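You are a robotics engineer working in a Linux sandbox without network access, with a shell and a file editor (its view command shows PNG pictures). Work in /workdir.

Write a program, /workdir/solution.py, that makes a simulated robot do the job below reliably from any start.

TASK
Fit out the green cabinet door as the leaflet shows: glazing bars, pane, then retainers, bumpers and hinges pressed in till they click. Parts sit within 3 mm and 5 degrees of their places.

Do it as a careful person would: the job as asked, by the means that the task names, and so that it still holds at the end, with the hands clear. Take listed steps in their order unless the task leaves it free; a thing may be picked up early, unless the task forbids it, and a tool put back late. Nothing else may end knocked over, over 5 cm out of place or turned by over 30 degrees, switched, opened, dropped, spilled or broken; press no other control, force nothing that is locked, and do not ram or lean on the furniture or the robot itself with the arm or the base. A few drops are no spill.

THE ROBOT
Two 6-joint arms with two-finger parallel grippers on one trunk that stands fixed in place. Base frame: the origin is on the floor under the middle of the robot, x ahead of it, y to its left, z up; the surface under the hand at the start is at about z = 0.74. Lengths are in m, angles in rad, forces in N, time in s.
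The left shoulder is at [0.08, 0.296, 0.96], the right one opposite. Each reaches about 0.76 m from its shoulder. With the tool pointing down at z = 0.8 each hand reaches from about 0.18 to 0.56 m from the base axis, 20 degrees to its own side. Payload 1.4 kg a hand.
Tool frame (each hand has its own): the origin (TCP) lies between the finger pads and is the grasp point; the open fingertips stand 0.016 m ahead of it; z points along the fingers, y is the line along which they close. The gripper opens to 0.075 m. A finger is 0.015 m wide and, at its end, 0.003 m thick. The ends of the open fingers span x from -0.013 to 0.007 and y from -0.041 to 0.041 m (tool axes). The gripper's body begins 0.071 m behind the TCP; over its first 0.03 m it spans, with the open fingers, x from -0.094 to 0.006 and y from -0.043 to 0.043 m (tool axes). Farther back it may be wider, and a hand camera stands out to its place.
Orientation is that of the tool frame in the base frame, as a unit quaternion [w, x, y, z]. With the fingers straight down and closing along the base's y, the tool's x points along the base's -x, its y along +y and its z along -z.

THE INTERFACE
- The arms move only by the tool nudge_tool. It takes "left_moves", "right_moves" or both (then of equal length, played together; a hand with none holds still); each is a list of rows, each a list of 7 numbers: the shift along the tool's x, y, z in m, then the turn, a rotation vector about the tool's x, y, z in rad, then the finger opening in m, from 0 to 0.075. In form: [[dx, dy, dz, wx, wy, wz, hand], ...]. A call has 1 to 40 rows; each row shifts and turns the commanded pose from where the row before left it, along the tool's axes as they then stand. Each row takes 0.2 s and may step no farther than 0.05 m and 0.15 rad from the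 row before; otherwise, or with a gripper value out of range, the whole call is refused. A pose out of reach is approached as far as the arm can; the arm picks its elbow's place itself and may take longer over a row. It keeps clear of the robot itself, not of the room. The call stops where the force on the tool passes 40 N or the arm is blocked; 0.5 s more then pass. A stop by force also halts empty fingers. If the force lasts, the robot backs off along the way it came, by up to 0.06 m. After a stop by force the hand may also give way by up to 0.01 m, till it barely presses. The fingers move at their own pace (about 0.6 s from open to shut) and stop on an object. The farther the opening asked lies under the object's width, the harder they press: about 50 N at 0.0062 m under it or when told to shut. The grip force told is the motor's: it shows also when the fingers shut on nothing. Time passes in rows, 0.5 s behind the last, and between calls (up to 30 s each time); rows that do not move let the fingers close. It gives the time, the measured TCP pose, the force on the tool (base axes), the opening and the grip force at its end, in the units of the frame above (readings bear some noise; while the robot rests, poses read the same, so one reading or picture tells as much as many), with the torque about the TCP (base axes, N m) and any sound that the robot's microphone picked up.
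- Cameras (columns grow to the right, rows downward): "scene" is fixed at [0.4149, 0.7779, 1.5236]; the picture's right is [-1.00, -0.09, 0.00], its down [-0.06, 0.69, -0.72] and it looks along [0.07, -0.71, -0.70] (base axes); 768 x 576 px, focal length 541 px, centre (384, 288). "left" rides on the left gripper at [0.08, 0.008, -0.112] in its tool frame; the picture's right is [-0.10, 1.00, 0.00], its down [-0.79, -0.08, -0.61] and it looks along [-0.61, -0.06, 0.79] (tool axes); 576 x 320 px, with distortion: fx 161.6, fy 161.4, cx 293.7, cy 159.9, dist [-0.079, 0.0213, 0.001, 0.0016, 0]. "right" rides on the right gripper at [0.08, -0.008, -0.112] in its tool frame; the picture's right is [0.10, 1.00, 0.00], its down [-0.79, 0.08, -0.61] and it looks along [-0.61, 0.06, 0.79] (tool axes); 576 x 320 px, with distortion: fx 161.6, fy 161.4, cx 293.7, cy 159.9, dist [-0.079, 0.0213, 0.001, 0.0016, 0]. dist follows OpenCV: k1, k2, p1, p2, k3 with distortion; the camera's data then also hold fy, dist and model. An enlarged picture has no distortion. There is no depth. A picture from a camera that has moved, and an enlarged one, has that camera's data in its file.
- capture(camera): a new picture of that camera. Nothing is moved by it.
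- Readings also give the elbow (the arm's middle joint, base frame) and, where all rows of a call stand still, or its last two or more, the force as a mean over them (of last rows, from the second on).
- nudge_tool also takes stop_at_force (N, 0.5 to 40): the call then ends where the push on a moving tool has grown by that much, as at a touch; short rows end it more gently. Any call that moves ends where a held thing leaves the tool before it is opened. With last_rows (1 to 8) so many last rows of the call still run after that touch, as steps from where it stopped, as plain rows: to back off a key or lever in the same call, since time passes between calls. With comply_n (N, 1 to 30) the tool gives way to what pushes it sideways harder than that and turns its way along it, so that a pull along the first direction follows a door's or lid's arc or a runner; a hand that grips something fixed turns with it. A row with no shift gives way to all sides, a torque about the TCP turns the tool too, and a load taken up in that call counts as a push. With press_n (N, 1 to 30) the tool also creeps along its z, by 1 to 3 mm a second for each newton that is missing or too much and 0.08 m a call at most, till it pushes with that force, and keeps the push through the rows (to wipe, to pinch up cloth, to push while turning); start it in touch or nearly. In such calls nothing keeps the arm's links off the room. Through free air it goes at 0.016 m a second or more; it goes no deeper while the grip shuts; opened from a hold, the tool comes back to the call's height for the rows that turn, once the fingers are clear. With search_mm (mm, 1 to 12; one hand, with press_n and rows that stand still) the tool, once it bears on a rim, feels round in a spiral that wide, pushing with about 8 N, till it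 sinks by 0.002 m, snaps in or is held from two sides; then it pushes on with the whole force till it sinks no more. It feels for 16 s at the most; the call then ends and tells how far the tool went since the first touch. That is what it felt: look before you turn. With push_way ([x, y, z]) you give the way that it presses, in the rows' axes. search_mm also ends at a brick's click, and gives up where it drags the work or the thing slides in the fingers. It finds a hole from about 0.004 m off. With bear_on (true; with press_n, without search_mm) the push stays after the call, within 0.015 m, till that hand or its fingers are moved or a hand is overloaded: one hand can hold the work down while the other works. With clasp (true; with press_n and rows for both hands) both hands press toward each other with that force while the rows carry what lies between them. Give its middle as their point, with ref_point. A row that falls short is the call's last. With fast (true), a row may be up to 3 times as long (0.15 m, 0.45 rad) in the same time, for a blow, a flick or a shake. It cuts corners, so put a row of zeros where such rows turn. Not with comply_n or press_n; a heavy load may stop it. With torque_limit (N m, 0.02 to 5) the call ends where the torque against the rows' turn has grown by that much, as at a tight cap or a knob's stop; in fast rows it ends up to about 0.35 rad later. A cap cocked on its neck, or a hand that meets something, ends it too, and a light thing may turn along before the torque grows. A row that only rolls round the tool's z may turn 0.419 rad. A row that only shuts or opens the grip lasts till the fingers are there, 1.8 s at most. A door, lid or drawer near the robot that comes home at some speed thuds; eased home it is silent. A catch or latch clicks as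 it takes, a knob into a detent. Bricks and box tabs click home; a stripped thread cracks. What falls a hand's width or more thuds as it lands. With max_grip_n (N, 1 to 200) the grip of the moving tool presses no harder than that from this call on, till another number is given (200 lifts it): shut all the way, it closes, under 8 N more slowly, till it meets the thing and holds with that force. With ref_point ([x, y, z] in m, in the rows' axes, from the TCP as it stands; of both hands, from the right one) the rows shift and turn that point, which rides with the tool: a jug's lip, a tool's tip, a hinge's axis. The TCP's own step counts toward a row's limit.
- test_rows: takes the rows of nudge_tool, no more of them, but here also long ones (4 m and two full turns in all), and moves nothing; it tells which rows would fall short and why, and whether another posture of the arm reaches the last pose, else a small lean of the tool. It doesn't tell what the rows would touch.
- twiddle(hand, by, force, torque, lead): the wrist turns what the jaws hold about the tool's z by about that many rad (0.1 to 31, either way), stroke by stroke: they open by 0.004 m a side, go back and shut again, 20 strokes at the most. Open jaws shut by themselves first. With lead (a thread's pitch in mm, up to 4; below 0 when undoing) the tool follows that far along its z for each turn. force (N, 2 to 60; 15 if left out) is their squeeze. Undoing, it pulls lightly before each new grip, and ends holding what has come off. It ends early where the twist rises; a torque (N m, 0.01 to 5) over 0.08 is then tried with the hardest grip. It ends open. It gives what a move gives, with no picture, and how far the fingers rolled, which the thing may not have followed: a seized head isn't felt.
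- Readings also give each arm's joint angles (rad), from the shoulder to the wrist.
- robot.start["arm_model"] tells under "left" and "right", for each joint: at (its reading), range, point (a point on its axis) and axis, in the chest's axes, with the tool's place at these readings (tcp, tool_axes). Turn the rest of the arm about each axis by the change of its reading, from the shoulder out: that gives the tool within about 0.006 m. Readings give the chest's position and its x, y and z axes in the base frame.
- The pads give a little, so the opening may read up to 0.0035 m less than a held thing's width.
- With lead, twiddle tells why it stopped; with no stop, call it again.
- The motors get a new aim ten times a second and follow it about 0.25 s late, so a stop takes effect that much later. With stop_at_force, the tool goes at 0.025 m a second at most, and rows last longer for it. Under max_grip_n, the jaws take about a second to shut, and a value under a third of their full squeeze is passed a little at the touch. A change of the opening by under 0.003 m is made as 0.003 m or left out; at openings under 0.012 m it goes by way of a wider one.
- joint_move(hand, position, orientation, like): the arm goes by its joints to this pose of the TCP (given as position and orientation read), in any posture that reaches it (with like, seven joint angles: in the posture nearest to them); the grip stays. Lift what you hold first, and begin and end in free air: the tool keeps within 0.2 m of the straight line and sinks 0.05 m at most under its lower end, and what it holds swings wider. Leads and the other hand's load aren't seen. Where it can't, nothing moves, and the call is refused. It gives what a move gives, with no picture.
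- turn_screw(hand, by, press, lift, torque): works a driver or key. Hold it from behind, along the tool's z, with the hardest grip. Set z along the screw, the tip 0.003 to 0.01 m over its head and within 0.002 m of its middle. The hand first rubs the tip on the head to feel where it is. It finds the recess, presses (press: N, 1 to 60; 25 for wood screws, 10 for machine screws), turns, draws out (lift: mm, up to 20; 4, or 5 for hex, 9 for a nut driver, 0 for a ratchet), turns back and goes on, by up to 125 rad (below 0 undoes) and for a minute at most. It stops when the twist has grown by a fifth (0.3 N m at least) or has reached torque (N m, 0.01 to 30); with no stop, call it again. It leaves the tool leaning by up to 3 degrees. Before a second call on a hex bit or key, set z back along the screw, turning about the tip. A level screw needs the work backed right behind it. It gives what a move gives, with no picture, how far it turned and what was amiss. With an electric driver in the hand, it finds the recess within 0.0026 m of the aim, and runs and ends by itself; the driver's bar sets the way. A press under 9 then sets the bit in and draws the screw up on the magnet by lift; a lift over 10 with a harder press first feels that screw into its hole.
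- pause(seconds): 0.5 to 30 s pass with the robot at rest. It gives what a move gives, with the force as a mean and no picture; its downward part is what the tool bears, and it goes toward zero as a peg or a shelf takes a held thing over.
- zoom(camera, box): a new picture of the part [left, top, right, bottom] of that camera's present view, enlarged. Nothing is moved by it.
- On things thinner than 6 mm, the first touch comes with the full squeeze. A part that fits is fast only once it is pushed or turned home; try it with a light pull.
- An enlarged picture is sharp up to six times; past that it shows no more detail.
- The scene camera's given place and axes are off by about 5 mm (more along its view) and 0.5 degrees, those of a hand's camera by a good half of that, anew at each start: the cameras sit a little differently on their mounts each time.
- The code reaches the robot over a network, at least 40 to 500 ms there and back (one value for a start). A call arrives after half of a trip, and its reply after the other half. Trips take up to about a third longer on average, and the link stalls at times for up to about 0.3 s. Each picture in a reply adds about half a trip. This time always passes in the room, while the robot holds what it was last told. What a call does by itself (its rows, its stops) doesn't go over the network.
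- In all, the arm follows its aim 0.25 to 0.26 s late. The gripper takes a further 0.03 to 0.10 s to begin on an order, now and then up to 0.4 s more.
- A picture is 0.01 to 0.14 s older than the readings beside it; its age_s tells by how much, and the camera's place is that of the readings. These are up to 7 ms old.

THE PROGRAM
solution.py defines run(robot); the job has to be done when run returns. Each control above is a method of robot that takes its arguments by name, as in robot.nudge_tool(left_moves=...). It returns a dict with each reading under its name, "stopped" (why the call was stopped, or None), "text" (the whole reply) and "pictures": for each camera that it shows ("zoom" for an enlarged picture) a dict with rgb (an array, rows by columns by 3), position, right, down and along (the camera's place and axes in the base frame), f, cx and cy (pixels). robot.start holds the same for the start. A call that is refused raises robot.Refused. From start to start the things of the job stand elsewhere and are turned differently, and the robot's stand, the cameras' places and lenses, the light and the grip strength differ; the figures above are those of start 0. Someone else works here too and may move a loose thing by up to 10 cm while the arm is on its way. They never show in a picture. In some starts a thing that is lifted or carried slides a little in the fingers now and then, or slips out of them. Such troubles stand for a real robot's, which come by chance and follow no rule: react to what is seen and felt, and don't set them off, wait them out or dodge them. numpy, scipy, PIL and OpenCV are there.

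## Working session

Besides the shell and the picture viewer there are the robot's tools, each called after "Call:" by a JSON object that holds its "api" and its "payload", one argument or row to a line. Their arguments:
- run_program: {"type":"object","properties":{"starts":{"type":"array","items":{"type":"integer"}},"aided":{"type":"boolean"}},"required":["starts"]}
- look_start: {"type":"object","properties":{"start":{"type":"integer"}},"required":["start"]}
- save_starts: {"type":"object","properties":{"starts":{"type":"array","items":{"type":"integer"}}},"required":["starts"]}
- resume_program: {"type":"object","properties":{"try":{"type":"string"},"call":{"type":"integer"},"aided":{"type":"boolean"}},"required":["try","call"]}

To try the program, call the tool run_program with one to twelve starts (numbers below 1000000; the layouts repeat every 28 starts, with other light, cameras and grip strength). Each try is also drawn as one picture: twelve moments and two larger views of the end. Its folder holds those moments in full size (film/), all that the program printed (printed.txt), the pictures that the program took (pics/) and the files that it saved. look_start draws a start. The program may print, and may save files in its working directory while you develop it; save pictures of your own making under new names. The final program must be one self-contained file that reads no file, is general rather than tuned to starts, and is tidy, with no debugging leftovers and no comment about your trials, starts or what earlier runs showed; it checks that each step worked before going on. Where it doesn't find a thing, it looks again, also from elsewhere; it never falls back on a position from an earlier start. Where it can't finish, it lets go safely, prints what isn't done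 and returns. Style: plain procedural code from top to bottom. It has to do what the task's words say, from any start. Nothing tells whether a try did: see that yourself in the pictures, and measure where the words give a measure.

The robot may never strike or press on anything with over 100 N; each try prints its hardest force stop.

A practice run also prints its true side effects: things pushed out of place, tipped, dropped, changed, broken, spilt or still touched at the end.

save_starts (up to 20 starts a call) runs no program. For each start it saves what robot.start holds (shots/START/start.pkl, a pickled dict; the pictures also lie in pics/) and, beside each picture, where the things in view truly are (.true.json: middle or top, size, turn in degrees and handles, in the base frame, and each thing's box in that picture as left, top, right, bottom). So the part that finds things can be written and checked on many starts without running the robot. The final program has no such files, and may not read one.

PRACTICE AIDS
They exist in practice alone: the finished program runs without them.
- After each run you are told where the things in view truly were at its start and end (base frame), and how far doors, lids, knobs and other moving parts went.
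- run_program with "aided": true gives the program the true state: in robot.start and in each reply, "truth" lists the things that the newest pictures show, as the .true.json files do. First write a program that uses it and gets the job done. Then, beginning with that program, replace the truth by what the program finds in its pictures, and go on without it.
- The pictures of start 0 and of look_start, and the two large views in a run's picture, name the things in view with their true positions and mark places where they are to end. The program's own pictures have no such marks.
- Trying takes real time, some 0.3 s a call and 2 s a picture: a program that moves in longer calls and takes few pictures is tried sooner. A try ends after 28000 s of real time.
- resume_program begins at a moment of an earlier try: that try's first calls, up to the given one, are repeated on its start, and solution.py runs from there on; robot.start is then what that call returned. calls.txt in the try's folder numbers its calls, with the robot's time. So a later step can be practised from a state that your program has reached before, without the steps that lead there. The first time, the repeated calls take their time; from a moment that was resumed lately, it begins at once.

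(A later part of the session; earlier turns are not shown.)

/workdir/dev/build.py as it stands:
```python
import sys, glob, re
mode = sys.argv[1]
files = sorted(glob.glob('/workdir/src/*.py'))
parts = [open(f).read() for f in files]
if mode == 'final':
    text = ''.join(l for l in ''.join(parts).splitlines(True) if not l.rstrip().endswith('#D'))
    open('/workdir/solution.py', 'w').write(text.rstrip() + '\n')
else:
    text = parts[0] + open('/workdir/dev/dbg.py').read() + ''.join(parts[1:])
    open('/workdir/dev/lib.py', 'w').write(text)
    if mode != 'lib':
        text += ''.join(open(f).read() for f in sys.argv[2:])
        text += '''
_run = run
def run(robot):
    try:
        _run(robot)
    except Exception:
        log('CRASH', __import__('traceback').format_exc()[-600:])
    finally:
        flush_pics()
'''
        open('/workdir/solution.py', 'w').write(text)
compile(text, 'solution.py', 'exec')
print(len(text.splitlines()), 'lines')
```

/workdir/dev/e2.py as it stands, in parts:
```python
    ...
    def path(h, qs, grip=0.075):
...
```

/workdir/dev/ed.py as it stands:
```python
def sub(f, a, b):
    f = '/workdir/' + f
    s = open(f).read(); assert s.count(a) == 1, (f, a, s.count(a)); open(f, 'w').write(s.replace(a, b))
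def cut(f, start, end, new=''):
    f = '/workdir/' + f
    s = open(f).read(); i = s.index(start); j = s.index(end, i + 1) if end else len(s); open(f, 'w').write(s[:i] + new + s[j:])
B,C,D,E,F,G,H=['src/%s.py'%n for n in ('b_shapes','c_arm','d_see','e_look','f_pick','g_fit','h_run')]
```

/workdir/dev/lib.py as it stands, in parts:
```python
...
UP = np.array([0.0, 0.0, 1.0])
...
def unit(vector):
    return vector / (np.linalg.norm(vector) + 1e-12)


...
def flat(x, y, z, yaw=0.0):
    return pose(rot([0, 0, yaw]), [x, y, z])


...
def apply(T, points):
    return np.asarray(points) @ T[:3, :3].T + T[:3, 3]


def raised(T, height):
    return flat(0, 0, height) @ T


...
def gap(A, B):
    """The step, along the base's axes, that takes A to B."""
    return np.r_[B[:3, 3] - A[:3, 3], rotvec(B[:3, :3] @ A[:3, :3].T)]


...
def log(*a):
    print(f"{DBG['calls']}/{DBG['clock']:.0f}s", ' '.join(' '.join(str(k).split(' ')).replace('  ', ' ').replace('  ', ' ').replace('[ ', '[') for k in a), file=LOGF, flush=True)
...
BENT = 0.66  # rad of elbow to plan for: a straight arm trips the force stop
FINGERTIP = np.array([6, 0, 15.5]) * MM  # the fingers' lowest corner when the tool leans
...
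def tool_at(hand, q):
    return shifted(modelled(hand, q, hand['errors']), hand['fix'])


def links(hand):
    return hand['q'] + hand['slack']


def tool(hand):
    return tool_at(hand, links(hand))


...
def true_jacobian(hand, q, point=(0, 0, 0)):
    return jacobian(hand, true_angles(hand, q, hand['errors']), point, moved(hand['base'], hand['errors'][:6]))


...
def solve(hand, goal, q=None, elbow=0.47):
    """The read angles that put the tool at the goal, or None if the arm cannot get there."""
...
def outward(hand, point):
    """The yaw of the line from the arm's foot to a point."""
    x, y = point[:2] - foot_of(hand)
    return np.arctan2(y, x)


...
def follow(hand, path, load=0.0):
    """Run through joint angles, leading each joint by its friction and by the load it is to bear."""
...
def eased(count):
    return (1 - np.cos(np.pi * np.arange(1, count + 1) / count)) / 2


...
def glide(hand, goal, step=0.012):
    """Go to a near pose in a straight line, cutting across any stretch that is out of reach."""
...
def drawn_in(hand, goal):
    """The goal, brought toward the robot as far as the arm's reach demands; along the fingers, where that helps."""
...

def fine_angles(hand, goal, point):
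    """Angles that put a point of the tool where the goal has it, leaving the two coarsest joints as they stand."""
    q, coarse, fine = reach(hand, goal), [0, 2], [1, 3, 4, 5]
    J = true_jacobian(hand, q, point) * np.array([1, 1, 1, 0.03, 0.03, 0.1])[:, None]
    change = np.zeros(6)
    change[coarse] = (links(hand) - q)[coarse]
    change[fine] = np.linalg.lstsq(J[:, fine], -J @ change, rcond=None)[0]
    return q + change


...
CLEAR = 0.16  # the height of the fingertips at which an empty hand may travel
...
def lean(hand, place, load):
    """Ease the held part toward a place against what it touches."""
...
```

Call:
{"api": "run_program", "payload": {
  "starts": [170,171,172,173,174,175,176,177,178,179,180,181]
}}

```text
start 170: the program ran to its end; ended at 872 s after 638 calls; force stops 0; side effects: none; picture: runs/085_start170/film.png
truly, at the start (base frame, m): long glazing bar middle [0.406, 0.196, 0.746], turned -6.0 degrees; short glazing bar middle [0.445, 0.242, 0.746], turned -88.0 degrees; short glazing bar middle [0.538, 0.295, 0.746], turned -87.0 degrees; clear pane middle [0.503, -0.374, 0.757], turned 19.0 degrees; glass retainer middle [0.393, 0.441, 0.758], turned -103.0 degrees; glass retainer middle [0.444, 0.429, 0.758], turned -103.0 degrees; glass retainer middle [0.494, 0.417, 0.758], turned -103.0 degrees; glass retainer middle [0.382, 0.394, 0.758], turned -103.0 degrees; stem bumper middle [0.433, 0.382, 0.757], turned -103.0 degrees; stem bumper middle [0.483, 0.371, 0.757], turned -103.0 degrees; cup hinge middle [0.685, 0.273, 0.78], turned -95.0 degrees; cup hinge middle [0.624, 0.384, 0.78], turned -122.0 degrees; fittings block middle [0.438, 0.406, 0.748], turned -103.0 degrees; green door frame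 middle [0.535, -0.05, 0.751], turned -90.0 degrees
truly, at the end (base frame, m): long glazing bar middle [0.536, -0.05, 0.751], turned -90.0 degrees; short glazing bar middle [0.536, -0.009, 0.751], turned -90.0 degrees; short glazing bar middle [0.536, -0.091, 0.751], turned -90.0 degrees; clear pane middle [0.536, -0.051, 0.774], turned 90.0 degrees; glass retainer middle [0.622, -0.05, 0.765], turned -155.0 degrees; glass retainer middle [0.536, 0.087, 0.765], turned -145.0 degrees; glass retainer middle [0.448, -0.05, 0.765], turned -159.0 degrees; glass retainer middle [0.535, -0.187, 0.765], turned -163.0 degrees; stem bumper middle [0.43, -0.205, 0.763], turned -170.0 degrees; stem bumper middle [0.431, 0.105, 0.763], turned -141.0 degrees; cup hinge middle [0.643, 0.06, 0.79], turned -90.0 degrees; cup hinge middle [0.643, -0.16, 0.79], turned -90.0 degrees; fittings block middle [0.437, 0.405, 0.748], turned -103.0 degrees

start 171: the program ran to its end; ended at 850 s after 633 calls; force stops 0; side effects: none; picture: runs/085_start171/film.png
truly, at the start (base frame, m): long glazing bar middle [0.521, 0.196, 0.746], turned -2.0 degrees; short glazing bar middle [0.516, 0.152, 0.746], turned -90.0 degrees; short glazing bar middle [0.457, 0.291, 0.746], turned -85.0 degrees; clear pane middle [0.436, -0.38, 0.757], turned -5.0 degrees; glass retainer middle [0.39, 0.399, 0.758], turned -92.0 degrees; glass retainer middle [0.442, 0.398, 0.758], turned -92.0 degrees; glass retainer middle [0.494, 0.396, 0.758], turned -92.0 degrees; glass retainer middle [0.388, 0.352, 0.758], turned -92.0 degrees; stem bumper middle [0.44, 0.35, 0.757], turned -92.0 degrees; stem bumper middle [0.492, 0.348, 0.757], turned -92.0 degrees; cup hinge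 middle [0.711, 0.226, 0.78], turned -79.0 degrees; cup hinge middle [0.61, 0.361, 0.78], turned -91.0 degrees; fittings block middle [0.441, 0.374, 0.748], turned -92.0 degrees; green door frame middle [0.535, -0.05, 0.751], turned -90.0 degrees
truly, at the end (base frame, m): long glazing bar middle [0.535, -0.05, 0.751], turned -90.0 degrees; short glazing bar middle [0.535, -0.009, 0.751], turned -90.0 degrees; short glazing bar middle [0.534, -0.091, 0.751], turned -90.0 degrees; clear pane middle [0.535, -0.05, 0.774], turned 90.0 degrees; glass retainer middle [0.621, -0.05, 0.765], turned -142.0 degrees; glass retainer middle [0.534, 0.087, 0.765], turned -128.0 degrees; glass retainer middle [0.447, -0.05, 0.765], turned -146.0 degrees; glass retainer middle [0.535, -0.187, 0.765], turned -148.0 degrees; stem bumper middle [0.43, -0.205, 0.763], turned -151.0 degrees; stem bumper middle [0.429, 0.105, 0.763], turned -128.0 degrees; cup hinge middle [0.642, 0.06, 0.79], turned -90.0 degrees; cup hinge middle [0.642, -0.16, 0.79], turned -90.0 degrees; fittings block middle [0.437, 0.373, 0.748], turned -93.0 degrees

start 172: the program ran to its end; ended at 958 s after 598 calls; force stops 0; side effects: none; picture: runs/085_start172/film.png
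truly, at the start (base frame, m): long glazing bar middle [0.538, 0.188, 0.746], turned 1.0 degrees; short glazing bar middle [0.502, 0.253, 0.746], turned -86.0 degrees; short glazing bar middle [0.483, 0.318, 0.746], turned -92.0 degrees; clear pane middle [0.459, -0.384, 0.757], turned 7.0 degrees; glass retainer middle [0.38, 0.435, 0.758], turned -99.0 degrees; glass retainer middle [0.432, 0.427, 0.758], turned -99.0 degrees; glass retainer middle [0.483, 0.419, 0.758], turned -99.0 degrees; glass retainer middle [0.373, 0.388, 0.758], turned -99.0 degrees; stem bumper middle [0.424, 0.38, 0.757], turned -99.0 degrees; stem bumper middle [0.475, 0.371, 0.757], turned -99.0 degrees; cup hinge middle [0.626, 0.266, 0.78], turned -77.0 degrees; cup hinge middle [0.672, 0.382, 0.78], turned -102.0 degrees; green door frame middle [0.535, -0.05, 0.751], turned -90.0 degrees; fittings block middle [0.428, 0.403, 0.748], turned -99.0 degrees
truly, at the end (base frame, m): long glazing bar middle [0.534, -0.05, 0.751], turned -90.0 degrees; short glazing bar middle [0.534, -0.009, 0.751], turned -90.0 degrees; short glazing bar middle [0.535, -0.091, 0.751], turned -90.0 degrees; clear pane middle [0.535, -0.049, 0.774], turned 90.0 degrees; glass retainer middle [0.621, -0.049, 0.765], turned -155.0 degrees; glass retainer middle [0.534, 0.088, 0.765], turned -144.0 degrees; glass retainer middle [0.447, -0.049, 0.765], turned -157.0 degrees; glass retainer middle [0.534, -0.186, 0.765], turned -162.0 degrees; stem bumper middle [0.429, -0.204, 0.763], turned -166.0 degrees; stem bumper middle [0.429, 0.106, 0.763], turned -138.0 degrees; cup hinge middle [0.642, -0.159, 0.79], turned -90.0 degrees; cup hinge middle [0.642, 0.061, 0.79], turned -90.0 degrees; fittings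 block middle [0.423, 0.403, 0.748], turned -100.0 degrees

start 173: the program ran to its end; ended at 864 s after 602 calls; force stops 0; side effects: none; picture: runs/085_start173/film.png
truly, at the start (base frame, m): long glazing bar middle [0.462, 0.194, 0.746], turned -3.0 degrees; short glazing bar middle [0.443, 0.243, 0.746], turned -97.0 degrees; short glazing bar middle [0.49, 0.284, 0.746], turned -91.0 degrees; clear pane middle [0.577, -0.406, 0.757], turned -28.0 degrees; glass retainer middle [0.423, 0.384, 0.758], turned -65.0 degrees; glass retainer middle [0.47, 0.406, 0.758], turned -65.0 degrees; glass retainer middle [0.517, 0.428, 0.758], turned -65.0 degrees; glass retainer middle [0.443, 0.341, 0.758], turned -65.0 degrees; stem bumper middle [0.49, 0.363, 0.757], turned -65.0 degrees; stem bumper middle [0.537, 0.385, 0.757], turned -65.0 degrees; cup hinge middle [0.614, 0.26, 0.78], turned -97.0 degrees; cup hinge middle [0.608, 0.401, 0.78], turned -83.0 degrees; green door frame middle [0.535, -0.05, 0.751], turned -90.0 degrees; fittings block middle [0.48, 0.384, 0.748], turned -65.0 degrees
truly, at the end (base frame, m): long glazing bar middle [0.534, -0.049, 0.751], turned -90.0 degrees; short glazing bar middle [0.535, -0.09, 0.751], turned -90.0 degrees; short glazing bar middle [0.534, -0.008, 0.751], turned -90.0 degrees; clear pane middle [0.534, -0.05, 0.774], turned 90.0 degrees; glass retainer middle [0.534, -0.186, 0.765], turned -124.0 degrees; glass retainer middle [0.534, 0.088, 0.765], turned -104.0 degrees; glass retainer middle [0.447, -0.049, 0.765], turned -121.0 degrees; glass retainer middle [0.621, -0.049, 0.765], turned -101.0 degrees; stem bumper middle [0.429, -0.204, 0.763], turned -124.0 degrees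; stem bumper middle [0.429, 0.106, 0.763], turned -101.0 degrees; cup hinge middle [0.641, 0.061, 0.79], turned -90.0 degrees; cup hinge middle [0.641, -0.159, 0.79], turned -90.0 degrees; fittings block middle [0.475, 0.383, 0.748], turned -64.0 degrees

start 174: the program ran to its end; ended at 956 s after 611 calls; force stops 0; side effects: none; picture: runs/085_start174/film.png
truly, at the start (base frame, m): long glazing bar middle [0.491, 0.185, 0.746], turned 0.0 degrees; short glazing bar middle [0.485, 0.25, 0.746], turned -94.0 degrees; short glazing bar middle [0.501, 0.3, 0.746], turned -86.0 degrees; clear pane middle [0.536, -0.375, 0.757], turned -15.0 degrees; glass retainer middle [0.401, 0.411, 0.758], turned -80.0 degrees; glass retainer middle [0.452, 0.42, 0.758], turned -80.0 degrees; glass retainer middle [0.503, 0.429, 0.758], turned -80.0 degrees; glass retainer middle [0.41, 0.363, 0.758], turned -80.0 degrees; stem bumper middle [0.461, 0.373, 0.757], turned -80.0 degrees; stem bumper middle [0.512, 0.382, 0.757], turned -80.0 degrees; cup hinge middle [0.7, 0.268, 0.78], turned -76.0 degrees; cup hinge middle [0.657, 0.357, 0.78], turned -106.0 degrees; green door frame middle [0.535, -0.05, 0.751], turned -90.0 degrees; fittings block middle [0.457, 0.396, 0.748], turned -80.0 degrees
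truly, at the end (base frame, m): long glazing bar middle [0.535, -0.05, 0.751], turned -90.0 degrees; short glazing bar middle [0.535, -0.091, 0.751], turned -90.0 degrees; short glazing bar middle [0.535, -0.009, 0.751], turned -90.0 degrees; clear pane middle [0.535, -0.05, 0.774], turned 90.0 degrees; glass retainer middle [0.622, -0.05, 0.765], turned -128.0 degrees; glass retainer middle [0.534, 0.087, 0.765], turned -119.0 degrees; glass retainer middle [0.448, -0.05, 0.765], turned -135.0 degrees; glass retainer middle [0.535, -0.187, 0.765], turned -135.0 degrees; stem bumper middle [0.43, -0.205, 0.763], turned -142.0 degrees; stem bumper middle [0.429, 0.105, 0.763], turned -120.0 degrees; cup hinge middle [0.642, 0.06, 0.79], turned -90.0 degrees; cup hinge middle [0.642, -0.16, 0.79], turned -90.0 degrees; fittings block middle [0.453, 0.395, 0.748], turned -80.0 degrees

start 175: the program ran to its end; ended at 1129 s after 622 calls; force stops 0; side effects: none; picture: runs/085_start175/film.png
truly, at the start (base frame, m): long glazing bar middle [0.498, 0.176, 0.746], turned 2.0 degrees; short glazing bar middle [0.507, 0.228, 0.746], turned -77.0 degrees; short glazing bar middle [0.47, 0.292, 0.746], turned -87.0 degrees; clear pane middle [0.653, -0.369, 0.757], turned 16.0 degrees; glass retainer middle [0.351, 0.417, 0.758], turned -101.0 degrees; glass retainer middle [0.402, 0.407, 0.758], turned -101.0 degrees; glass retainer middle [0.453, 0.397, 0.758], turned -101.0 degrees; glass retainer middle [0.342, 0.37, 0.758], turned -101.0 degrees; stem bumper middle [0.393, 0.36, 0.757], turned -101.0 degrees; stem bumper middle [0.444, 0.35, 0.757], turned -101.0 degrees; cup hinge middle [0.684, 0.263, 0.78], turned -68.0 degrees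; cup hinge middle [0.681, 0.395, 0.78], turned -78.0 degrees; fittings block middle [0.397, 0.383, 0.748], turned -101.0 degrees; green door frame middle [0.535, -0.05, 0.751], turned -90.0 degrees
truly, at the end (base frame, m): long glazing bar middle [0.534, -0.049, 0.751], turned -90.0 degrees; short glazing bar middle [0.534, -0.008, 0.751], turned -90.0 degrees; short glazing bar middle [0.535, -0.09, 0.751], turned -90.0 degrees; clear pane middle [0.534, -0.05, 0.774], turned 90.0 degrees; glass retainer middle [0.621, -0.049, 0.765], turned -152.0 degrees; glass retainer middle [0.534, 0.088, 0.765], turned -142.0 degrees; glass retainer middle [0.447, -0.049, 0.765], turned -158.0 degrees; glass retainer middle [0.534, -0.186, 0.765], turned -176.0 degrees; stem bumper middle [0.429, -0.204, 0.763], turned -165.0 degrees; stem bumper middle [0.429, 0.106, 0.763], turned -137.0 degrees; cup hinge middle [0.641, -0.159, 0.79], turned -90.0 degrees; cup hinge middle [0.641, 0.061, 0.79], turned -90.0 degrees; fittings block middle [0.397, 0.382, 0.748], turned -102.0 degrees

start 176: the program ran to its end; ended at 855 s after 631 calls; force stops 0; side effects: none; picture: runs/085_start176/film.png
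truly, at the start (base frame, m): long glazing bar middle [0.539, 0.179, 0.746], turned 1.0 degrees; short glazing bar middle [0.498, 0.254, 0.746], turned -86.0 degrees; short glazing bar middle [0.482, 0.306, 0.746], turned -93.0 degrees; clear pane middle [0.536, -0.371, 0.757], turned -12.0 degrees; glass retainer middle [0.459, 0.408, 0.758], turned -90.0 degrees; glass retainer middle [0.511, 0.408, 0.758], turned -90.0 degrees; glass retainer middle [0.563, 0.408, 0.758], turned -90.0 degrees; glass retainer middle [0.459, 0.36, 0.758], turned -90.0 degrees; stem bumper middle [0.511, 0.36, 0.757], turned -90.0 degrees; stem bumper middle [0.563, 0.36, 0.757], turned -90.0 degrees; cup hinge middle [0.669, 0.266, 0.78], turned -112.0 degrees; cup hinge middle [0.626, 0.366, 0.78], turned -101.0 degrees; green door frame middle [0.535, -0.05, 0.751], turned -90.0 degrees; fittings block middle [0.511, 0.384, 0.748], turned -90.0 degrees
truly, at the end (base frame, m): long glazing bar middle [0.534, -0.05, 0.751], turned -90.0 degrees; short glazing bar middle [0.534, -0.009, 0.751], turned -90.0 degrees; short glazing bar middle [0.534, -0.091, 0.751], turned -90.0 degrees; clear pane middle [0.534, -0.051, 0.774], turned 90.0 degrees; glass retainer middle [0.621, -0.05, 0.765], turned -133.0 degrees; glass retainer middle [0.534, 0.087, 0.765], turned -129.0 degrees; glass retainer middle [0.447, -0.05, 0.765], turned -144.0 degrees; glass retainer middle [0.534, -0.187, 0.765], turned -145.0 degrees; stem bumper middle [0.429, -0.205, 0.763], turned -150.0 degrees; stem bumper middle [0.429, 0.105, 0.763], turned -123.0 degrees; cup hinge middle [0.641, 0.06, 0.79], turned -90.0 degrees; cup hinge middle [0.641, -0.16, 0.79], turned -90.0 degrees; fittings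 block middle [0.502, 0.384, 0.748], turned -91.0 degrees

start 177: the program ran to its end; ended at 186 s after 113 calls; force stops 0; side effects: none; picture: runs/085_start177/film.png
truly, at the start (base frame, m): long glazing bar middle [0.508, 0.186, 0.746], turned -6.0 degrees; short glazing bar middle [0.502, 0.243, 0.746], turned -83.0 degrees; short glazing bar middle [0.505, 0.287, 0.746], turned -90.0 degrees; clear pane middle [0.532, -0.401, 0.757], turned 16.0 degrees; glass retainer middle [0.448, 0.393, 0.758], turned -77.0 degrees; glass retainer middle [0.499, 0.404, 0.758], turned -77.0 degrees; glass retainer middle [0.55, 0.416, 0.758], turned -77.0 degrees; glass retainer middle [0.458, 0.346, 0.758], turned -77.0 degrees; stem bumper middle [0.509, 0.358, 0.757], turned -77.0 degrees; stem bumper middle [0.56, 0.369, 0.757], turned -77.0 degrees; cup hinge middle [0.634, 0.258, 0.78], turned -97.0 degrees; cup hinge middle [0.696, 0.376, 0.78], turned -110.0 degrees; green door frame middle [0.535, -0.05, 0.751], turned -90.0 degrees; fittings block middle [0.504, 0.381, 0.748], turned -77.0 degrees
truly, at the end (base frame, m): long glazing bar middle [0.535, -0.049, 0.751], turned -90.0 degrees; short glazing bar middle [0.502, 0.243, 0.746], turned -83.0 degrees; short glazing bar middle [0.505, 0.287, 0.746], turned -90.0 degrees; clear pane middle [0.532, -0.401, 0.757], turned 16.0 degrees; glass retainer middle [0.448, 0.393, 0.758], turned -77.0 degrees; glass retainer middle [0.499, 0.404, 0.758], turned -77.0 degrees; glass retainer middle [0.55, 0.416, 0.758], turned -77.0 degrees; stem bumper middle [0.509, 0.358, 0.757], turned -77.0 degrees; stem bumper middle [0.56, 0.369, 0.757], turned -77.0 degrees; cup hinge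 middle [0.634, 0.258, 0.78], turned -97.0 degrees; cup hinge middle [0.696, 0.376, 0.78], turned -110.0 degrees; green door frame middle [0.535, -0.049, 0.751], turned -90.0 degrees; leaflet middle [0.812, 0.02, 0.873], turned -84.0 degrees; fittings block middle [0.504, 0.381, 0.748], turned -77.0 degrees
Trying again: a pose is out of reach.
Trying again: a pose is out of reach.
Trying again: a pose is out of reach.
Trying again: a pose is out of reach.
Trying again: a pose is out of reach.
Trying again: a pose is out of reach.
Trying again: a pose is out of reach.
Trying again: a pose is out of reach.
Trying again: a pose is out of reach.
Stopped: the long bar could not be fitted. Not done: long bar, short bar, short bar, pane, retainer, retainer, retainer, retainer, bumper, bumper, hinge, hinge.
The hands are not clear: a pose is out of reach.
The hands are not clear: a pose is out of reach.
The hands are not clear: a pose is out of reach.

start 178: the program ran to its end; ended at 800 s after 598 calls; force stops 1, the hardest at 40 N; side effects: none; picture: runs/085_start178/film.png
truly, at the start (base frame, m): long glazing bar middle [0.493, 0.182, 0.746], turned -3.0 degrees; short glazing bar middle [0.604, 0.236, 0.746], turned -94.0 degrees; short glazing bar middle [0.517, 0.291, 0.746], turned -96.0 degrees; clear pane middle [0.465, -0.407, 0.757], turned -1.0 degrees; glass retainer middle [0.388, 0.431, 0.758], turned -107.0 degrees; glass retainer middle [0.438, 0.416, 0.758], turned -107.0 degrees; glass retainer middle [0.488, 0.401, 0.758], turned -107.0 degrees; glass retainer middle [0.374, 0.386, 0.758], turned -107.0 degrees; stem bumper middle [0.424, 0.37, 0.757], turned -107.0 degrees; stem bumper middle [0.474, 0.355,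 0.757], turned -107.0 degrees; cup hinge middle [0.726, 0.227, 0.78], turned -107.0 degrees; cup hinge middle [0.594, 0.411, 0.78], turned -72.0 degrees; fittings block middle [0.431, 0.393, 0.748], turned -107.0 degrees; green door frame middle [0.535, -0.05, 0.751], turned -90.0 degrees
truly, at the end (base frame, m): long glazing bar middle [0.535, -0.05, 0.751], turned -90.0 degrees; short glazing bar middle [0.535, -0.009, 0.751], turned -90.0 degrees; short glazing bar middle [0.536, -0.091, 0.751], turned -90.0 degrees; clear pane middle [0.535, -0.05, 0.774], turned 90.0 degrees; glass retainer middle [0.622, -0.05, 0.765], turned -160.0 degrees; glass retainer middle [0.534, 0.087, 0.765], turned -147.0 degrees; glass retainer middle [0.448, -0.05, 0.765], turned -162.0 degrees; glass retainer middle [0.536, -0.187, 0.765], turned -167.0 degrees; stem bumper middle [0.431, -0.205, 0.763], turned -169.0 degrees; stem bumper middle [0.429, 0.105, 0.763], turned -142.0 degrees; cup hinge middle [0.642, 0.061, 0.79], turned -90.0 degrees; cup hinge middle [0.643, -0.159, 0.79], turned -90.0 degrees; fittings block middle [0.426, 0.393, 0.748], turned -107.0 degrees

start 179: the program ran to its end; ended at 892 s after 598 calls; force stops 0; side effects: none; picture: runs/085_start179/film.png
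truly, at the start (base frame, m): long glazing bar middle [0.409, 0.208, 0.746], turned 2.0 degrees; short glazing bar middle [0.546, 0.169, 0.746], turned -88.0 degrees; short glazing bar middle [0.473, 0.291, 0.746], turned -101.0 degrees; clear pane middle [0.496, -0.365, 0.757], turned 14.0 degrees; glass retainer middle [0.414, 0.412, 0.758], turned -89.0 degrees; glass retainer middle [0.466, 0.413, 0.758], turned -89.0 degrees; glass retainer middle [0.518, 0.413, 0.758], turned -89.0 degrees; glass retainer middle [0.414, 0.364, 0.758], turned -89.0 degrees; stem bumper middle [0.466, 0.365, 0.757], turned -89.0 degrees; stem bumper middle [0.518, 0.365, 0.757], turned -89.0 degrees; cup hinge middle [0.653, 0.265, 0.78], turned -96.0 degrees; cup hinge middle [0.662, 0.363, 0.78], turned -123.0 degrees; fittings block middle [0.466, 0.389, 0.748], turned -89.0 degrees; green door frame middle [0.535, -0.05, 0.751], turned -90.0 degrees
truly, at the end (base frame, m): long glazing bar middle [0.535, -0.049, 0.751], turned -90.0 degrees; short glazing bar middle [0.535, -0.008, 0.751], turned -90.0 degrees; short glazing bar middle [0.535, -0.09, 0.751], turned -90.0 degrees; clear pane middle [0.535, -0.049, 0.774], turned 90.0 degrees; glass retainer middle [0.621, -0.049, 0.765], turned -138.0 degrees; glass retainer middle [0.534, 0.088, 0.765], turned -129.0 degrees; glass retainer middle [0.447, -0.049, 0.765], turned -145.0 degrees; glass retainer middle [0.534, -0.186, 0.765], turned -145.0 degrees; stem bumper middle [0.429, -0.204, 0.763], turned -151.0 degrees; cup hinge middle [0.641, -0.159, 0.79], turned -90.0 degrees; cup hinge middle [0.641, 0.061, 0.79], turned -90.0 degrees; fittings block middle [0.462, 0.389, 0.748], turned -90.0 degrees

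start 180: the program ran to its end; ended at 787 s after 588 calls; force stops 0; side effects: none; picture: runs/085_start180/film.png
truly, at the start (base frame, m): long glazing bar middle [0.52, 0.194, 0.746], turned 4.0 degrees; short glazing bar middle [0.51, 0.247, 0.746], turned -82.0 degrees; short glazing bar middle [0.497, 0.317, 0.746], turned -107.0 degrees; clear pane middle [0.43, -0.381, 0.757], turned 22.0 degrees; glass retainer middle [0.451, 0.433, 0.758], turned -90.0 degrees; glass retainer middle [0.503, 0.433, 0.758], turned -90.0 degrees; glass retainer middle [0.555, 0.433, 0.758], turned -90.0 degrees; glass retainer middle [0.451, 0.385, 0.758], turned -90.0 degrees; stem bumper middle [0.503, 0.385, 0.757], turned -90.0 degrees; stem bumper middle [0.555, 0.385, 0.757], turned -90.0 degrees; cup hinge middle [0.702, 0.256, 0.78], turned -106.0 degrees; cup hinge middle [0.674, 0.364, 0.78], turned -85.0 degrees; green door frame middle [0.535, -0.05, 0.751], turned -90.0 degrees; fittings block middle [0.503, 0.409, 0.748], turned -90.0 degrees
truly, at the end (base frame, m): long glazing bar middle [0.534, -0.049, 0.751], turned -90.0 degrees; short glazing bar middle [0.535, -0.008, 0.751], turned -90.0 degrees; short glazing bar middle [0.534, -0.09, 0.751], turned -90.0 degrees; clear pane middle [0.534, -0.05, 0.774], turned 90.0 degrees; glass retainer middle [0.621, -0.049, 0.765], turned -140.0 degrees; glass retainer middle [0.534, 0.088, 0.765], turned -131.0 degrees; glass retainer middle [0.447, -0.05, 0.765], turned -145.0 degrees; glass retainer middle [0.535, -0.186, 0.765], turned -147.0 degrees; stem bumper middle [0.43, -0.205, 0.763], turned -153.0 degrees; stem bumper middle [0.429, 0.105, 0.763], turned -129.0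 degrees; cup hinge middle [0.642, 0.061, 0.79], turned -90.0 degrees; cup hinge middle [0.642, -0.159, 0.79], turned -90.0 degrees; fittings block middle [0.502, 0.407, 0.748], turned -91.0 degrees

start 181: the program ran to its end; ended at 930 s after 666 calls; force stops 0; side effects: none; picture: runs/085_start181/film.png
truly, at the start (base frame, m): long glazing bar middle [0.564, 0.176, 0.746], turned 3.0 degrees; short glazing bar middle [0.381, 0.236, 0.746], turned -81.0 degrees; short glazing bar middle [0.502, 0.288, 0.746], turned -85.0 degrees; clear pane middle [0.504, -0.356, 0.757], turned 5.0 degrees; glass retainer middle [0.394, 0.434, 0.758], turned -112.0 degrees; glass retainer middle [0.442, 0.415, 0.758], turned -112.0 degrees; glass retainer middle [0.49, 0.396, 0.758], turned -112.0 degrees; glass retainer middle [0.376, 0.389, 0.758], turned -112.0 degrees; stem bumper middle [0.424, 0.37, 0.757], turned -112.0 degrees; stem bumper middle [0.473, 0.351, 0.757], turned -112.0 degrees; cup hinge middle [0.745, 0.23, 0.78], turned -113.0 degrees; cup hinge middle [0.632, 0.32, 0.78], turned -110.0 degrees; fittings block middle [0.433, 0.392, 0.748], turned -112.0 degrees; green door frame middle [0.535, -0.05, 0.751], turned -90.0 degrees
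truly, at the end (base frame, m): long glazing bar middle [0.536, -0.05, 0.751], turned -90.0 degrees; short glazing bar middle [0.536, -0.091, 0.751], turned -90.0 degrees; short glazing bar middle [0.536, -0.009, 0.751], turned -90.0 degrees; clear pane middle [0.536, -0.051, 0.774], turned 90.0 degrees; glass retainer middle [0.623, -0.05, 0.765], turned -167.0 degrees; glass retainer middle [0.536, 0.087, 0.765], turned -152.0 degrees; glass retainer middle [0.449, -0.05, 0.765], turned -166.0 degrees; glass retainer middle [0.536, -0.187, 0.765], turned -174.0 degrees; stem bumper middle [0.431, -0.205, 0.763], turned -179.0 degrees; stem bumper middle [0.431, 0.105, 0.763], turned -147.0 degrees; cup hinge middle [0.643, 0.06, 0.79], turned -90.0 degrees; cup hinge middle [0.643, -0.16, 0.79], turned -91.0 degrees; fittings block middle [0.431, 0.394, 0.748], turned -113.0 degrees
```

```bash
cd /workdir; ls runs/085_start177; tail -14 runs/085_start177/calls.txt | cut -c1-700; grep -n "stop" runs/085_start178/calls.txt | cut -c1-300 | head
```

```text
calls.txt
film
film.png
pics
printed.txt
solution.py
100 169.0 s nudge_tool
101 169.4 s zoom
102 171.8 s nudge_tool
103 172.2 s zoom
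104 174.7 s nudge_tool
105 175.1 s zoom
106 177.6 s nudge_tool
107 179.7 s nudge_tool
108 180.1 s zoom
109 181.5 s nudge_tool
110 183.0 s nudge_tool
111 185.2 s nudge_tool
112 185.6 s zoom
113 186.1 s zoom
```

View /workdir/runs/085_start177/film.png

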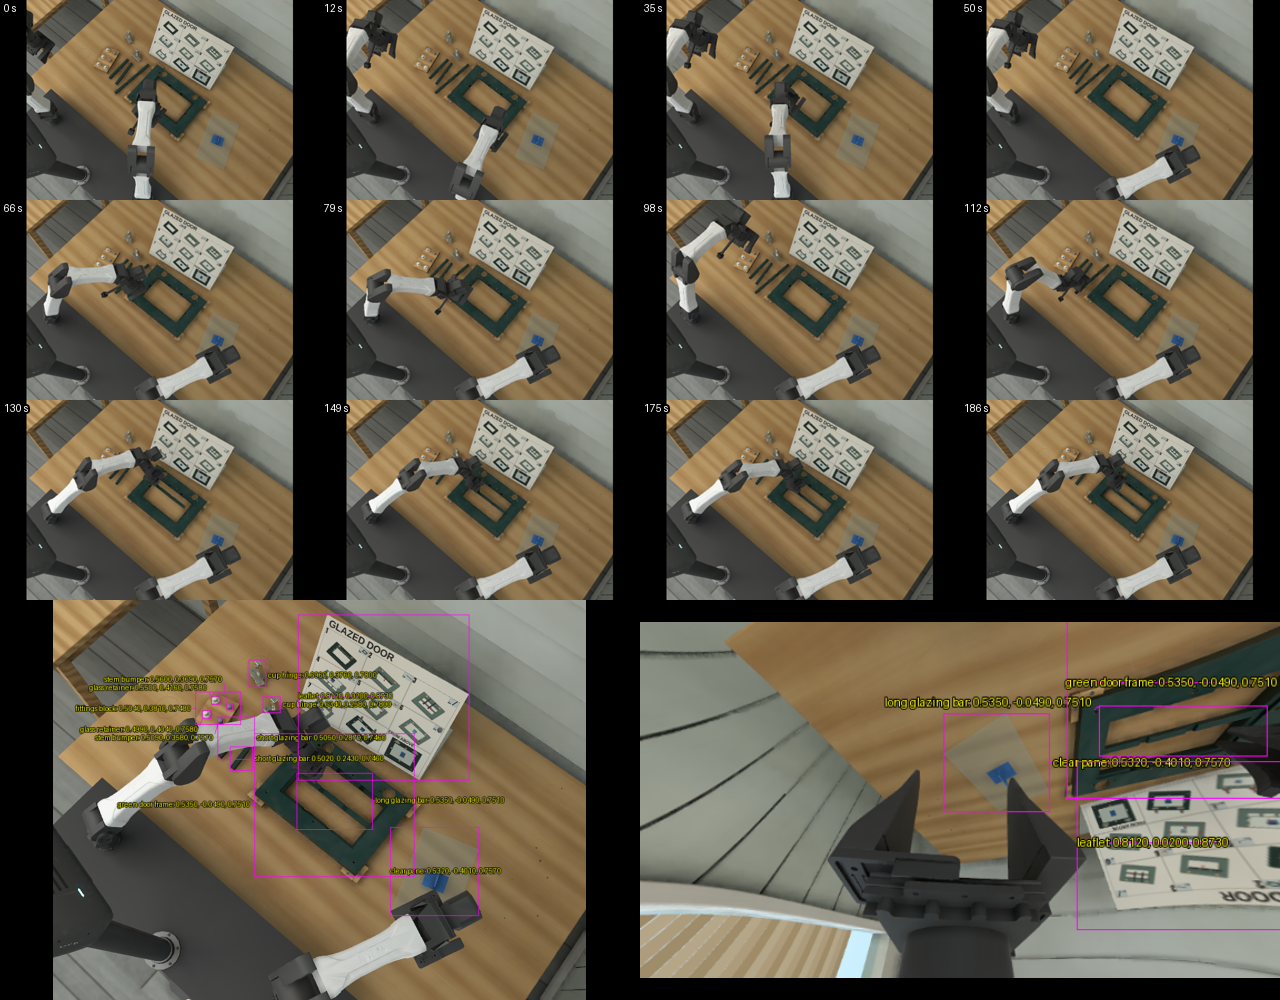

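```bash
cd /workdir; cat > dev/e42.py <<'E'
STEPS = STEPS[:2]
E
python3 dev/build.py dev dev/e42.py; diff <(sed -n '/^def drawn_in/,/^def fine_angles/p' dev/final_063.py) <(sed -n '/^def drawn_in/,/^def fine_angles/p' dev/final_085.py)
```

```text
1752 lines
2,3c2,4
<     """The goal, brought toward the robot as far as the arm's reach demands."""
<     back = -flat(0, 0, 0, outward(hand, goal[:3, 3]))[:3, 0]
---
>     """The goal, brought toward the robot as far as the arm's reach demands; along the fingers, where that helps."""
>     ahead, out = unit(np.cross(goal[:3, 1], UP)), flat(0, 0, 0, outward(hand, goal[:3, 3]))[:3, 0]
>     back = -ahead if ahead @ out > 0.5 else -out
```

Call:
{"api": "run_program", "payload": {
  "starts": [177],
  "aided": true
}}

```text
start 177: the program ran to its end; ended at 202 s after 119 calls; force stops 0; side effects: none; picture: runs/086_start177/film.png
truly, at the start (base frame, m): long glazing bar middle [0.508, 0.186, 0.746], turned -6.0 degrees; short glazing bar middle [0.502, 0.243, 0.746], turned -83.0 degrees; short glazing bar middle [0.505, 0.287, 0.746], turned -90.0 degrees; clear pane middle [0.532, -0.401, 0.757], turned 16.0 degrees; glass retainer middle [0.448, 0.393, 0.758], turned -77.0 degrees; glass retainer middle [0.499, 0.404, 0.758], turned -77.0 degrees; glass retainer middle [0.55, 0.416, 0.758], turned -77.0 degrees; glass retainer middle [0.458, 0.346, 0.758], turned -77.0 degrees; stem bumper middle [0.509, 0.358, 0.757], turned -77.0 degrees; stem bumper middle [0.56, 0.369, 0.757], turned -77.0 degrees; cup hinge middle [0.634, 0.258, 0.78], turned -97.0 degrees; cup hinge middle [0.696, 0.376, 0.78], turned -110.0 degrees; green door frame middle [0.535, -0.05, 0.751], turned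 -90.0 degrees; fittings block middle [0.504, 0.381, 0.748], turned -77.0 degrees
truly, at the end (base frame, m): long glazing bar middle [0.535, -0.049, 0.751], turned -90.0 degrees; short glazing bar middle [0.502, 0.243, 0.746], turned -83.0 degrees; short glazing bar middle [0.505, 0.287, 0.746], turned -90.0 degrees; clear pane middle [0.532, -0.401, 0.757], turned 16.0 degrees; glass retainer middle [0.448, 0.393, 0.758], turned -77.0 degrees; glass retainer middle [0.499, 0.404, 0.758], turned -77.0 degrees; glass retainer middle [0.55, 0.416, 0.758], turned -77.0 degrees; stem bumper middle [0.509, 0.358, 0.757], turned -77.0 degrees; stem bumper middle [0.56, 0.369, 0.757], turned -77.0 degrees; cup hinge middle [0.634, 0.258, 0.78], turned -97.0 degrees; cup hinge middle [0.696, 0.376, 0.78], turned -110.0 degrees; green door frame middle [0.535, -0.05, 0.751], turned -90.0 degrees; leaflet middle [0.812, 0.02, 0.873], turned -84.0 degrees; fittings block middle [0.504, 0.381, 0.748], turned -77.0 degrees
Trying again: a pose is out of reach.
Trying again: a pose is out of reach.
Trying again: a pose is out of reach.
Trying again: a pose is out of reach.
Trying again: a pose is out of reach.
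Trying again: a pose is out of reach.
Trying again: a pose is out of reach.
Trying again: a pose is out of reach.
Trying again: a pose is out of reach.
Stopped: the long bar could not be fitted. Not done: long bar, short bar.
The hands are not clear: a pose is out of reach.
The hands are not clear: a pose is out of reach.
The hands are not clear: a pose is out of reach.
```

```bash
cd /workdir; grep "PICK\|TROUBLE\|where\|DONE\|errors\|seated" runs/086_start177/log.txt | cut -c1-260 | head -20; ls runs/086_start177
```

```text
25/46s errors [-2.8 20.1 1.2 -4.4 -2.7 -45.3 -5.2 -0.3 3.1 -11. 2.2 -54.3 2. 1.4 1.8 -0.1 -2. 0.4 3.2 2. 3.5 0.3 0.8 -0. -1.3] door in base [537.6 -52.9 737. ]
53/94s errors [9.2 49.3 3.2 3.1 -2.4 -14.3 1.9 7.4 -6.5 -42. -73.6 35.7 3.8 0.9 1.3 0.6 0. 0.3 3.6 3. 2. 0. 1.2 -0. -1. ] door in base [536.5 -71.2 735.7]
59/103s PICK left long bar [-29.4 240.8 -1.4] yaw -6 tilt 39
114/195s  seated [0. 0.2 -0.9] [0. 0. 1.2] [0. 0.2 -0.4] 0 1 11 y-90 t0
119/201s TROUBLE a pose is out of reach ['0 1 11 y-90 t0', '-33 293 6 y-83 t0', '-30 337 6 y-90 t0']
119/201s  where drawn_in < rise < stand_clear < fit_part [array([437.5, 1156.7, 820.3, 876.1, 1017.4, -1085.6]), array([-430.5, 85.1, 1665. , 1231. , 1566.8, 58.2])]
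119/201s TROUBLE a pose is out of reach ['0 1 11 y-90 t0', '-33 293 6 y-83 t0', '-30 337 6 y-90 t0']
119/201s  where drawn_in < rise < stand_clear < fit_part [array([437.5, 1156.7, 820.3, 876.1, 1017.4, -1085.6]), array([-430.5, 85.1, 1665. , 1231. , 1566.8, 58.2])]
119/201s TROUBLE a pose is out of reach ['0 1 11 y-90 t0', '-33 293 6 y-83 t0', '-30 337 6 y-90 t0']
119/201s  where drawn_in < rise < stand_clear < fit_part [array([437.5, 1156.7, 820.3, 876.1, 1017.4, -1085.6]), array([-430.5, 85.1, 1665. , 1231. , 1566.8, 58.2])]
119/201s TROUBLE a pose is out of reach ['0 1 11 y-90 t0', '-33 293 6 y-83 t0', '-30 337 6 y-90 t0']
119/201s  where drawn_in < rise < stand_clear < fit_part [array([437.5, 1156.7, 820.3, 876.1, 1017.4, -1085.6]), array([-430.5, 85.1, 1665. , 1231. , 1566.8, 58.2])]
119/201s TROUBLE a pose is out of reach ['0 1 11 y-90 t0', '-33 293 6 y-83 t0', '-30 337 6 y-90 t0']
119/201s  where drawn_in < rise < stand_clear < fit_part [array([437.5, 1156.7, 820.3, 876.1, 1017.4, -1085.6]), array([-430.5, 85.1, 1665. , 1231. , 1566.8, 58.2])]
119/201s TROUBLE a pose is out of reach ['0 1 11 y-90 t0', '-33 293 6 y-83 t0', '-30 337 6 y-90 t0']
119/201s  where drawn_in < rise < stand_clear < fit_part [array([437.5, 1156.7, 820.3, 876.1, 1017.4, -1085.6]), array([-430.5, 85.1, 1665. , 1231. , 1566.8, 58.2])]
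119/201s TROUBLE a pose is out of reach ['0 1 11 y-90 t0', '-33 293 6 y-83 t0', '-30 337 6 y-90 t0']
119/201s  where drawn_in < rise < stand_clear < fit_part [array([437.5, 1156.7, 820.3, 876.1, 1017.4, -1085.6]), array([-430.5, 85.1, 1665. , 1231. , 1566.8, 58.2])]
119/201s TROUBLE a pose is out of reach ['0 1 11 y-90 t0', '-33 293 6 y-83 t0', '-30 337 6 y-90 t0']
119/201s  where drawn_in < rise < stand_clear < fit_part [array([437.5, 1156.7, 820.3, 876.1, 1017.4, -1085.6]), array([-430.5, 85.1, 1665. , 1231. , 1566.8, 58.2])]
calls.txt
ck_carried0.pkl
ck_trouble119.pkl
film
film.png
log.txt
my
pics
printed.txt
solution.py
```

```bash
cd /workdir; cat > /tmp/t2.py <<'E'
import sys; sys.path.insert(0,'dev')
from lib import *
import pickle
hand = pickle.load(open('runs/086_start177/ck_trouble119.pkl','rb'))[1][0]
T = tool(hand); h = apply(T, FINGERTIP)[2]
goal = raised(T, CLEAR - h)
ahead, out = unit(np.cross(goal[:3, 1], UP)), flat(0, 0, 0, outward(hand, goal[:3, 3]))[:3, 0]
print(T[:3,3], h, ahead, out, ahead@out, hand['limits'])
for name, back in (('fingers', -ahead), ('radial', -out)):
    for d in (0, .01, .025, .05, .08, .12):
        q = solve(hand, flat(*d*back) @ goal, elbow=0.05)
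        print(name, d, None if q is None else q.round(2))
E
python3 /tmp/t2.py; grep -n "drawn_in\|rise(" src/*.py | cut -c1-170
```

```text
[0.  0.1 0.1] 0.04041243802876575 [-0. -1.  0.] [ 0.9 -0.5  0. ] 0.5023425996571526 [[-2.6  3. ]
 [-1.5  2.1]
 [ 0.   3.1]
 [-1.5  1.5]
 [ 0.   3.1]
 [-2.1  2.1]]
fingers 0 None
fingers 0.01 None
fingers 0.025 None
fingers 0.05 [ 0.3  1.1  0.5  1.3  1.  -1.2]
fingers 0.08 [ 0.3  1.   0.7  1.3  1.  -1.3]
fingers 0.12 [ 0.2  0.9  0.7  1.3  1.  -1.4]
radial 0 None
radial 0.01 [ 0.4  1.1  0.4  1.3  1.  -1.1]
radial 0.025 [ 0.4  0.9  0.8  1.2  1.  -1.1]
radial 0.05 [ 0.4  0.8  1.   1.   1.  -1.1]
radial 0.08 [ 0.4  0.7  1.3  0.9  1.  -1.1]
radial 0.12 [ 0.4  0.5  1.5  0.9  1.  -1.1]
src/c_arm.py:265:def drawn_in(hand, goal):
src/c_arm.py:276:def rise(hand, height):
src/c_arm.py:277:    glide(hand, drawn_in(hand, raised(tool(hand), height)), height / 4)
src/f_pick.py:149:        travel(hand, drawn_in(hand, leaning(over, yaw, np.radians(15))))
src/f_pick.py:235:    goal = drawn_in(hand, holding_at(hand, raised(target, CARRY)))
src/f_pick.py:295:    glide(hand, drawn_in(hand, raised(grasp, CARRY)), 0.02)
src/f_pick.py:301:        rise(hand, CARRY - held_pose(hand)[2, 3])
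src/g_fit.py:205:    rise(hand, 0.035)
src/g_fit.py:217:    rise(hand, 0.035)
src/g_fit.py:223:    rise(hand, max(CARRY - held_pose(hand)[2, 3], 0.01))
src/h_run.py:27:    rise(hand, 0.06)
src/h_run.py:89:    glide(hand, drawn_in(hand, end @ leaning(np.zeros(3), 0, max(tilt - 0.26, 0.7))), 0.008)
src/h_run.py:92:    rise(hand, CLEAR - start[2, 3])
src/h_run.py:141:            rise(hand, CLEAR - height)
```

```bash
cd /workdir; PYTHONPATH=dev python3 - <<'E'
from ed import *
cut(C, 'def drawn_in(', 'def fine_angles(', '''def drawn_in(hand, goal):
    """The goal, brought toward the robot as far as the arm's reach demands; along the fingers, where that helps."""
    ahead, out = unit(np.cross(goal[:3, 1], UP)), flat(0, 0, 0, outward(hand, goal[:3, 3]))[:3, 0]
    for way in (ahead, out) if ahead @ out > 0.75 else (out,):
        for distance in (0, 0.01, 0.025, 0.05, 0.08):
            nearer = flat(*-distance * way) @ goal
            if solve(hand, nearer, elbow=BENT) is not None:
                return nearer
    return goal


def rise(hand, height):
    """Lift the tool; by the shoulder alone where it cannot keep its lean."""
    goal = drawn_in(hand, raised(tool(hand), height))
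    if solve(hand, goal) is not None:
        glide(hand, goal, height / 4)
    else:
        log('SHOULDER LIFT', height)  #D
        lift = np.eye(6)[1] * height / true_jacobian(hand, links(hand))[2, 1]
        follow(hand, [links(hand) + lift * k for k in eased(6)])


''')
E
python3 dev/build.py dev; python3 - <<'E'
import sys; sys.path.insert(0,'/workdir/dev')
from lib import *
import pickle
hand = pickle.load(open('/workdir/runs/086_start177/ck_trouble119.pkl','rb'))[1][0]
T = tool(hand)
print((drawn_in(hand, raised(T, 0.12))[:3,3]-T[:3,3])*1e3)
lift = np.eye(6)[1] * 0.12 / true_jacobian(hand, links(hand))[2, 1]
print(lift, gap(T, tool_at(hand, links(hand)+lift))*1e3)
E
```

```text
1758 lines
[-21.6  12.6 120. ]
[-0.  -0.2 -0.  -0.  -0.  -0. ] [  21.2   -9.9  122.9  -89.3 -201.4   -1.7]
```

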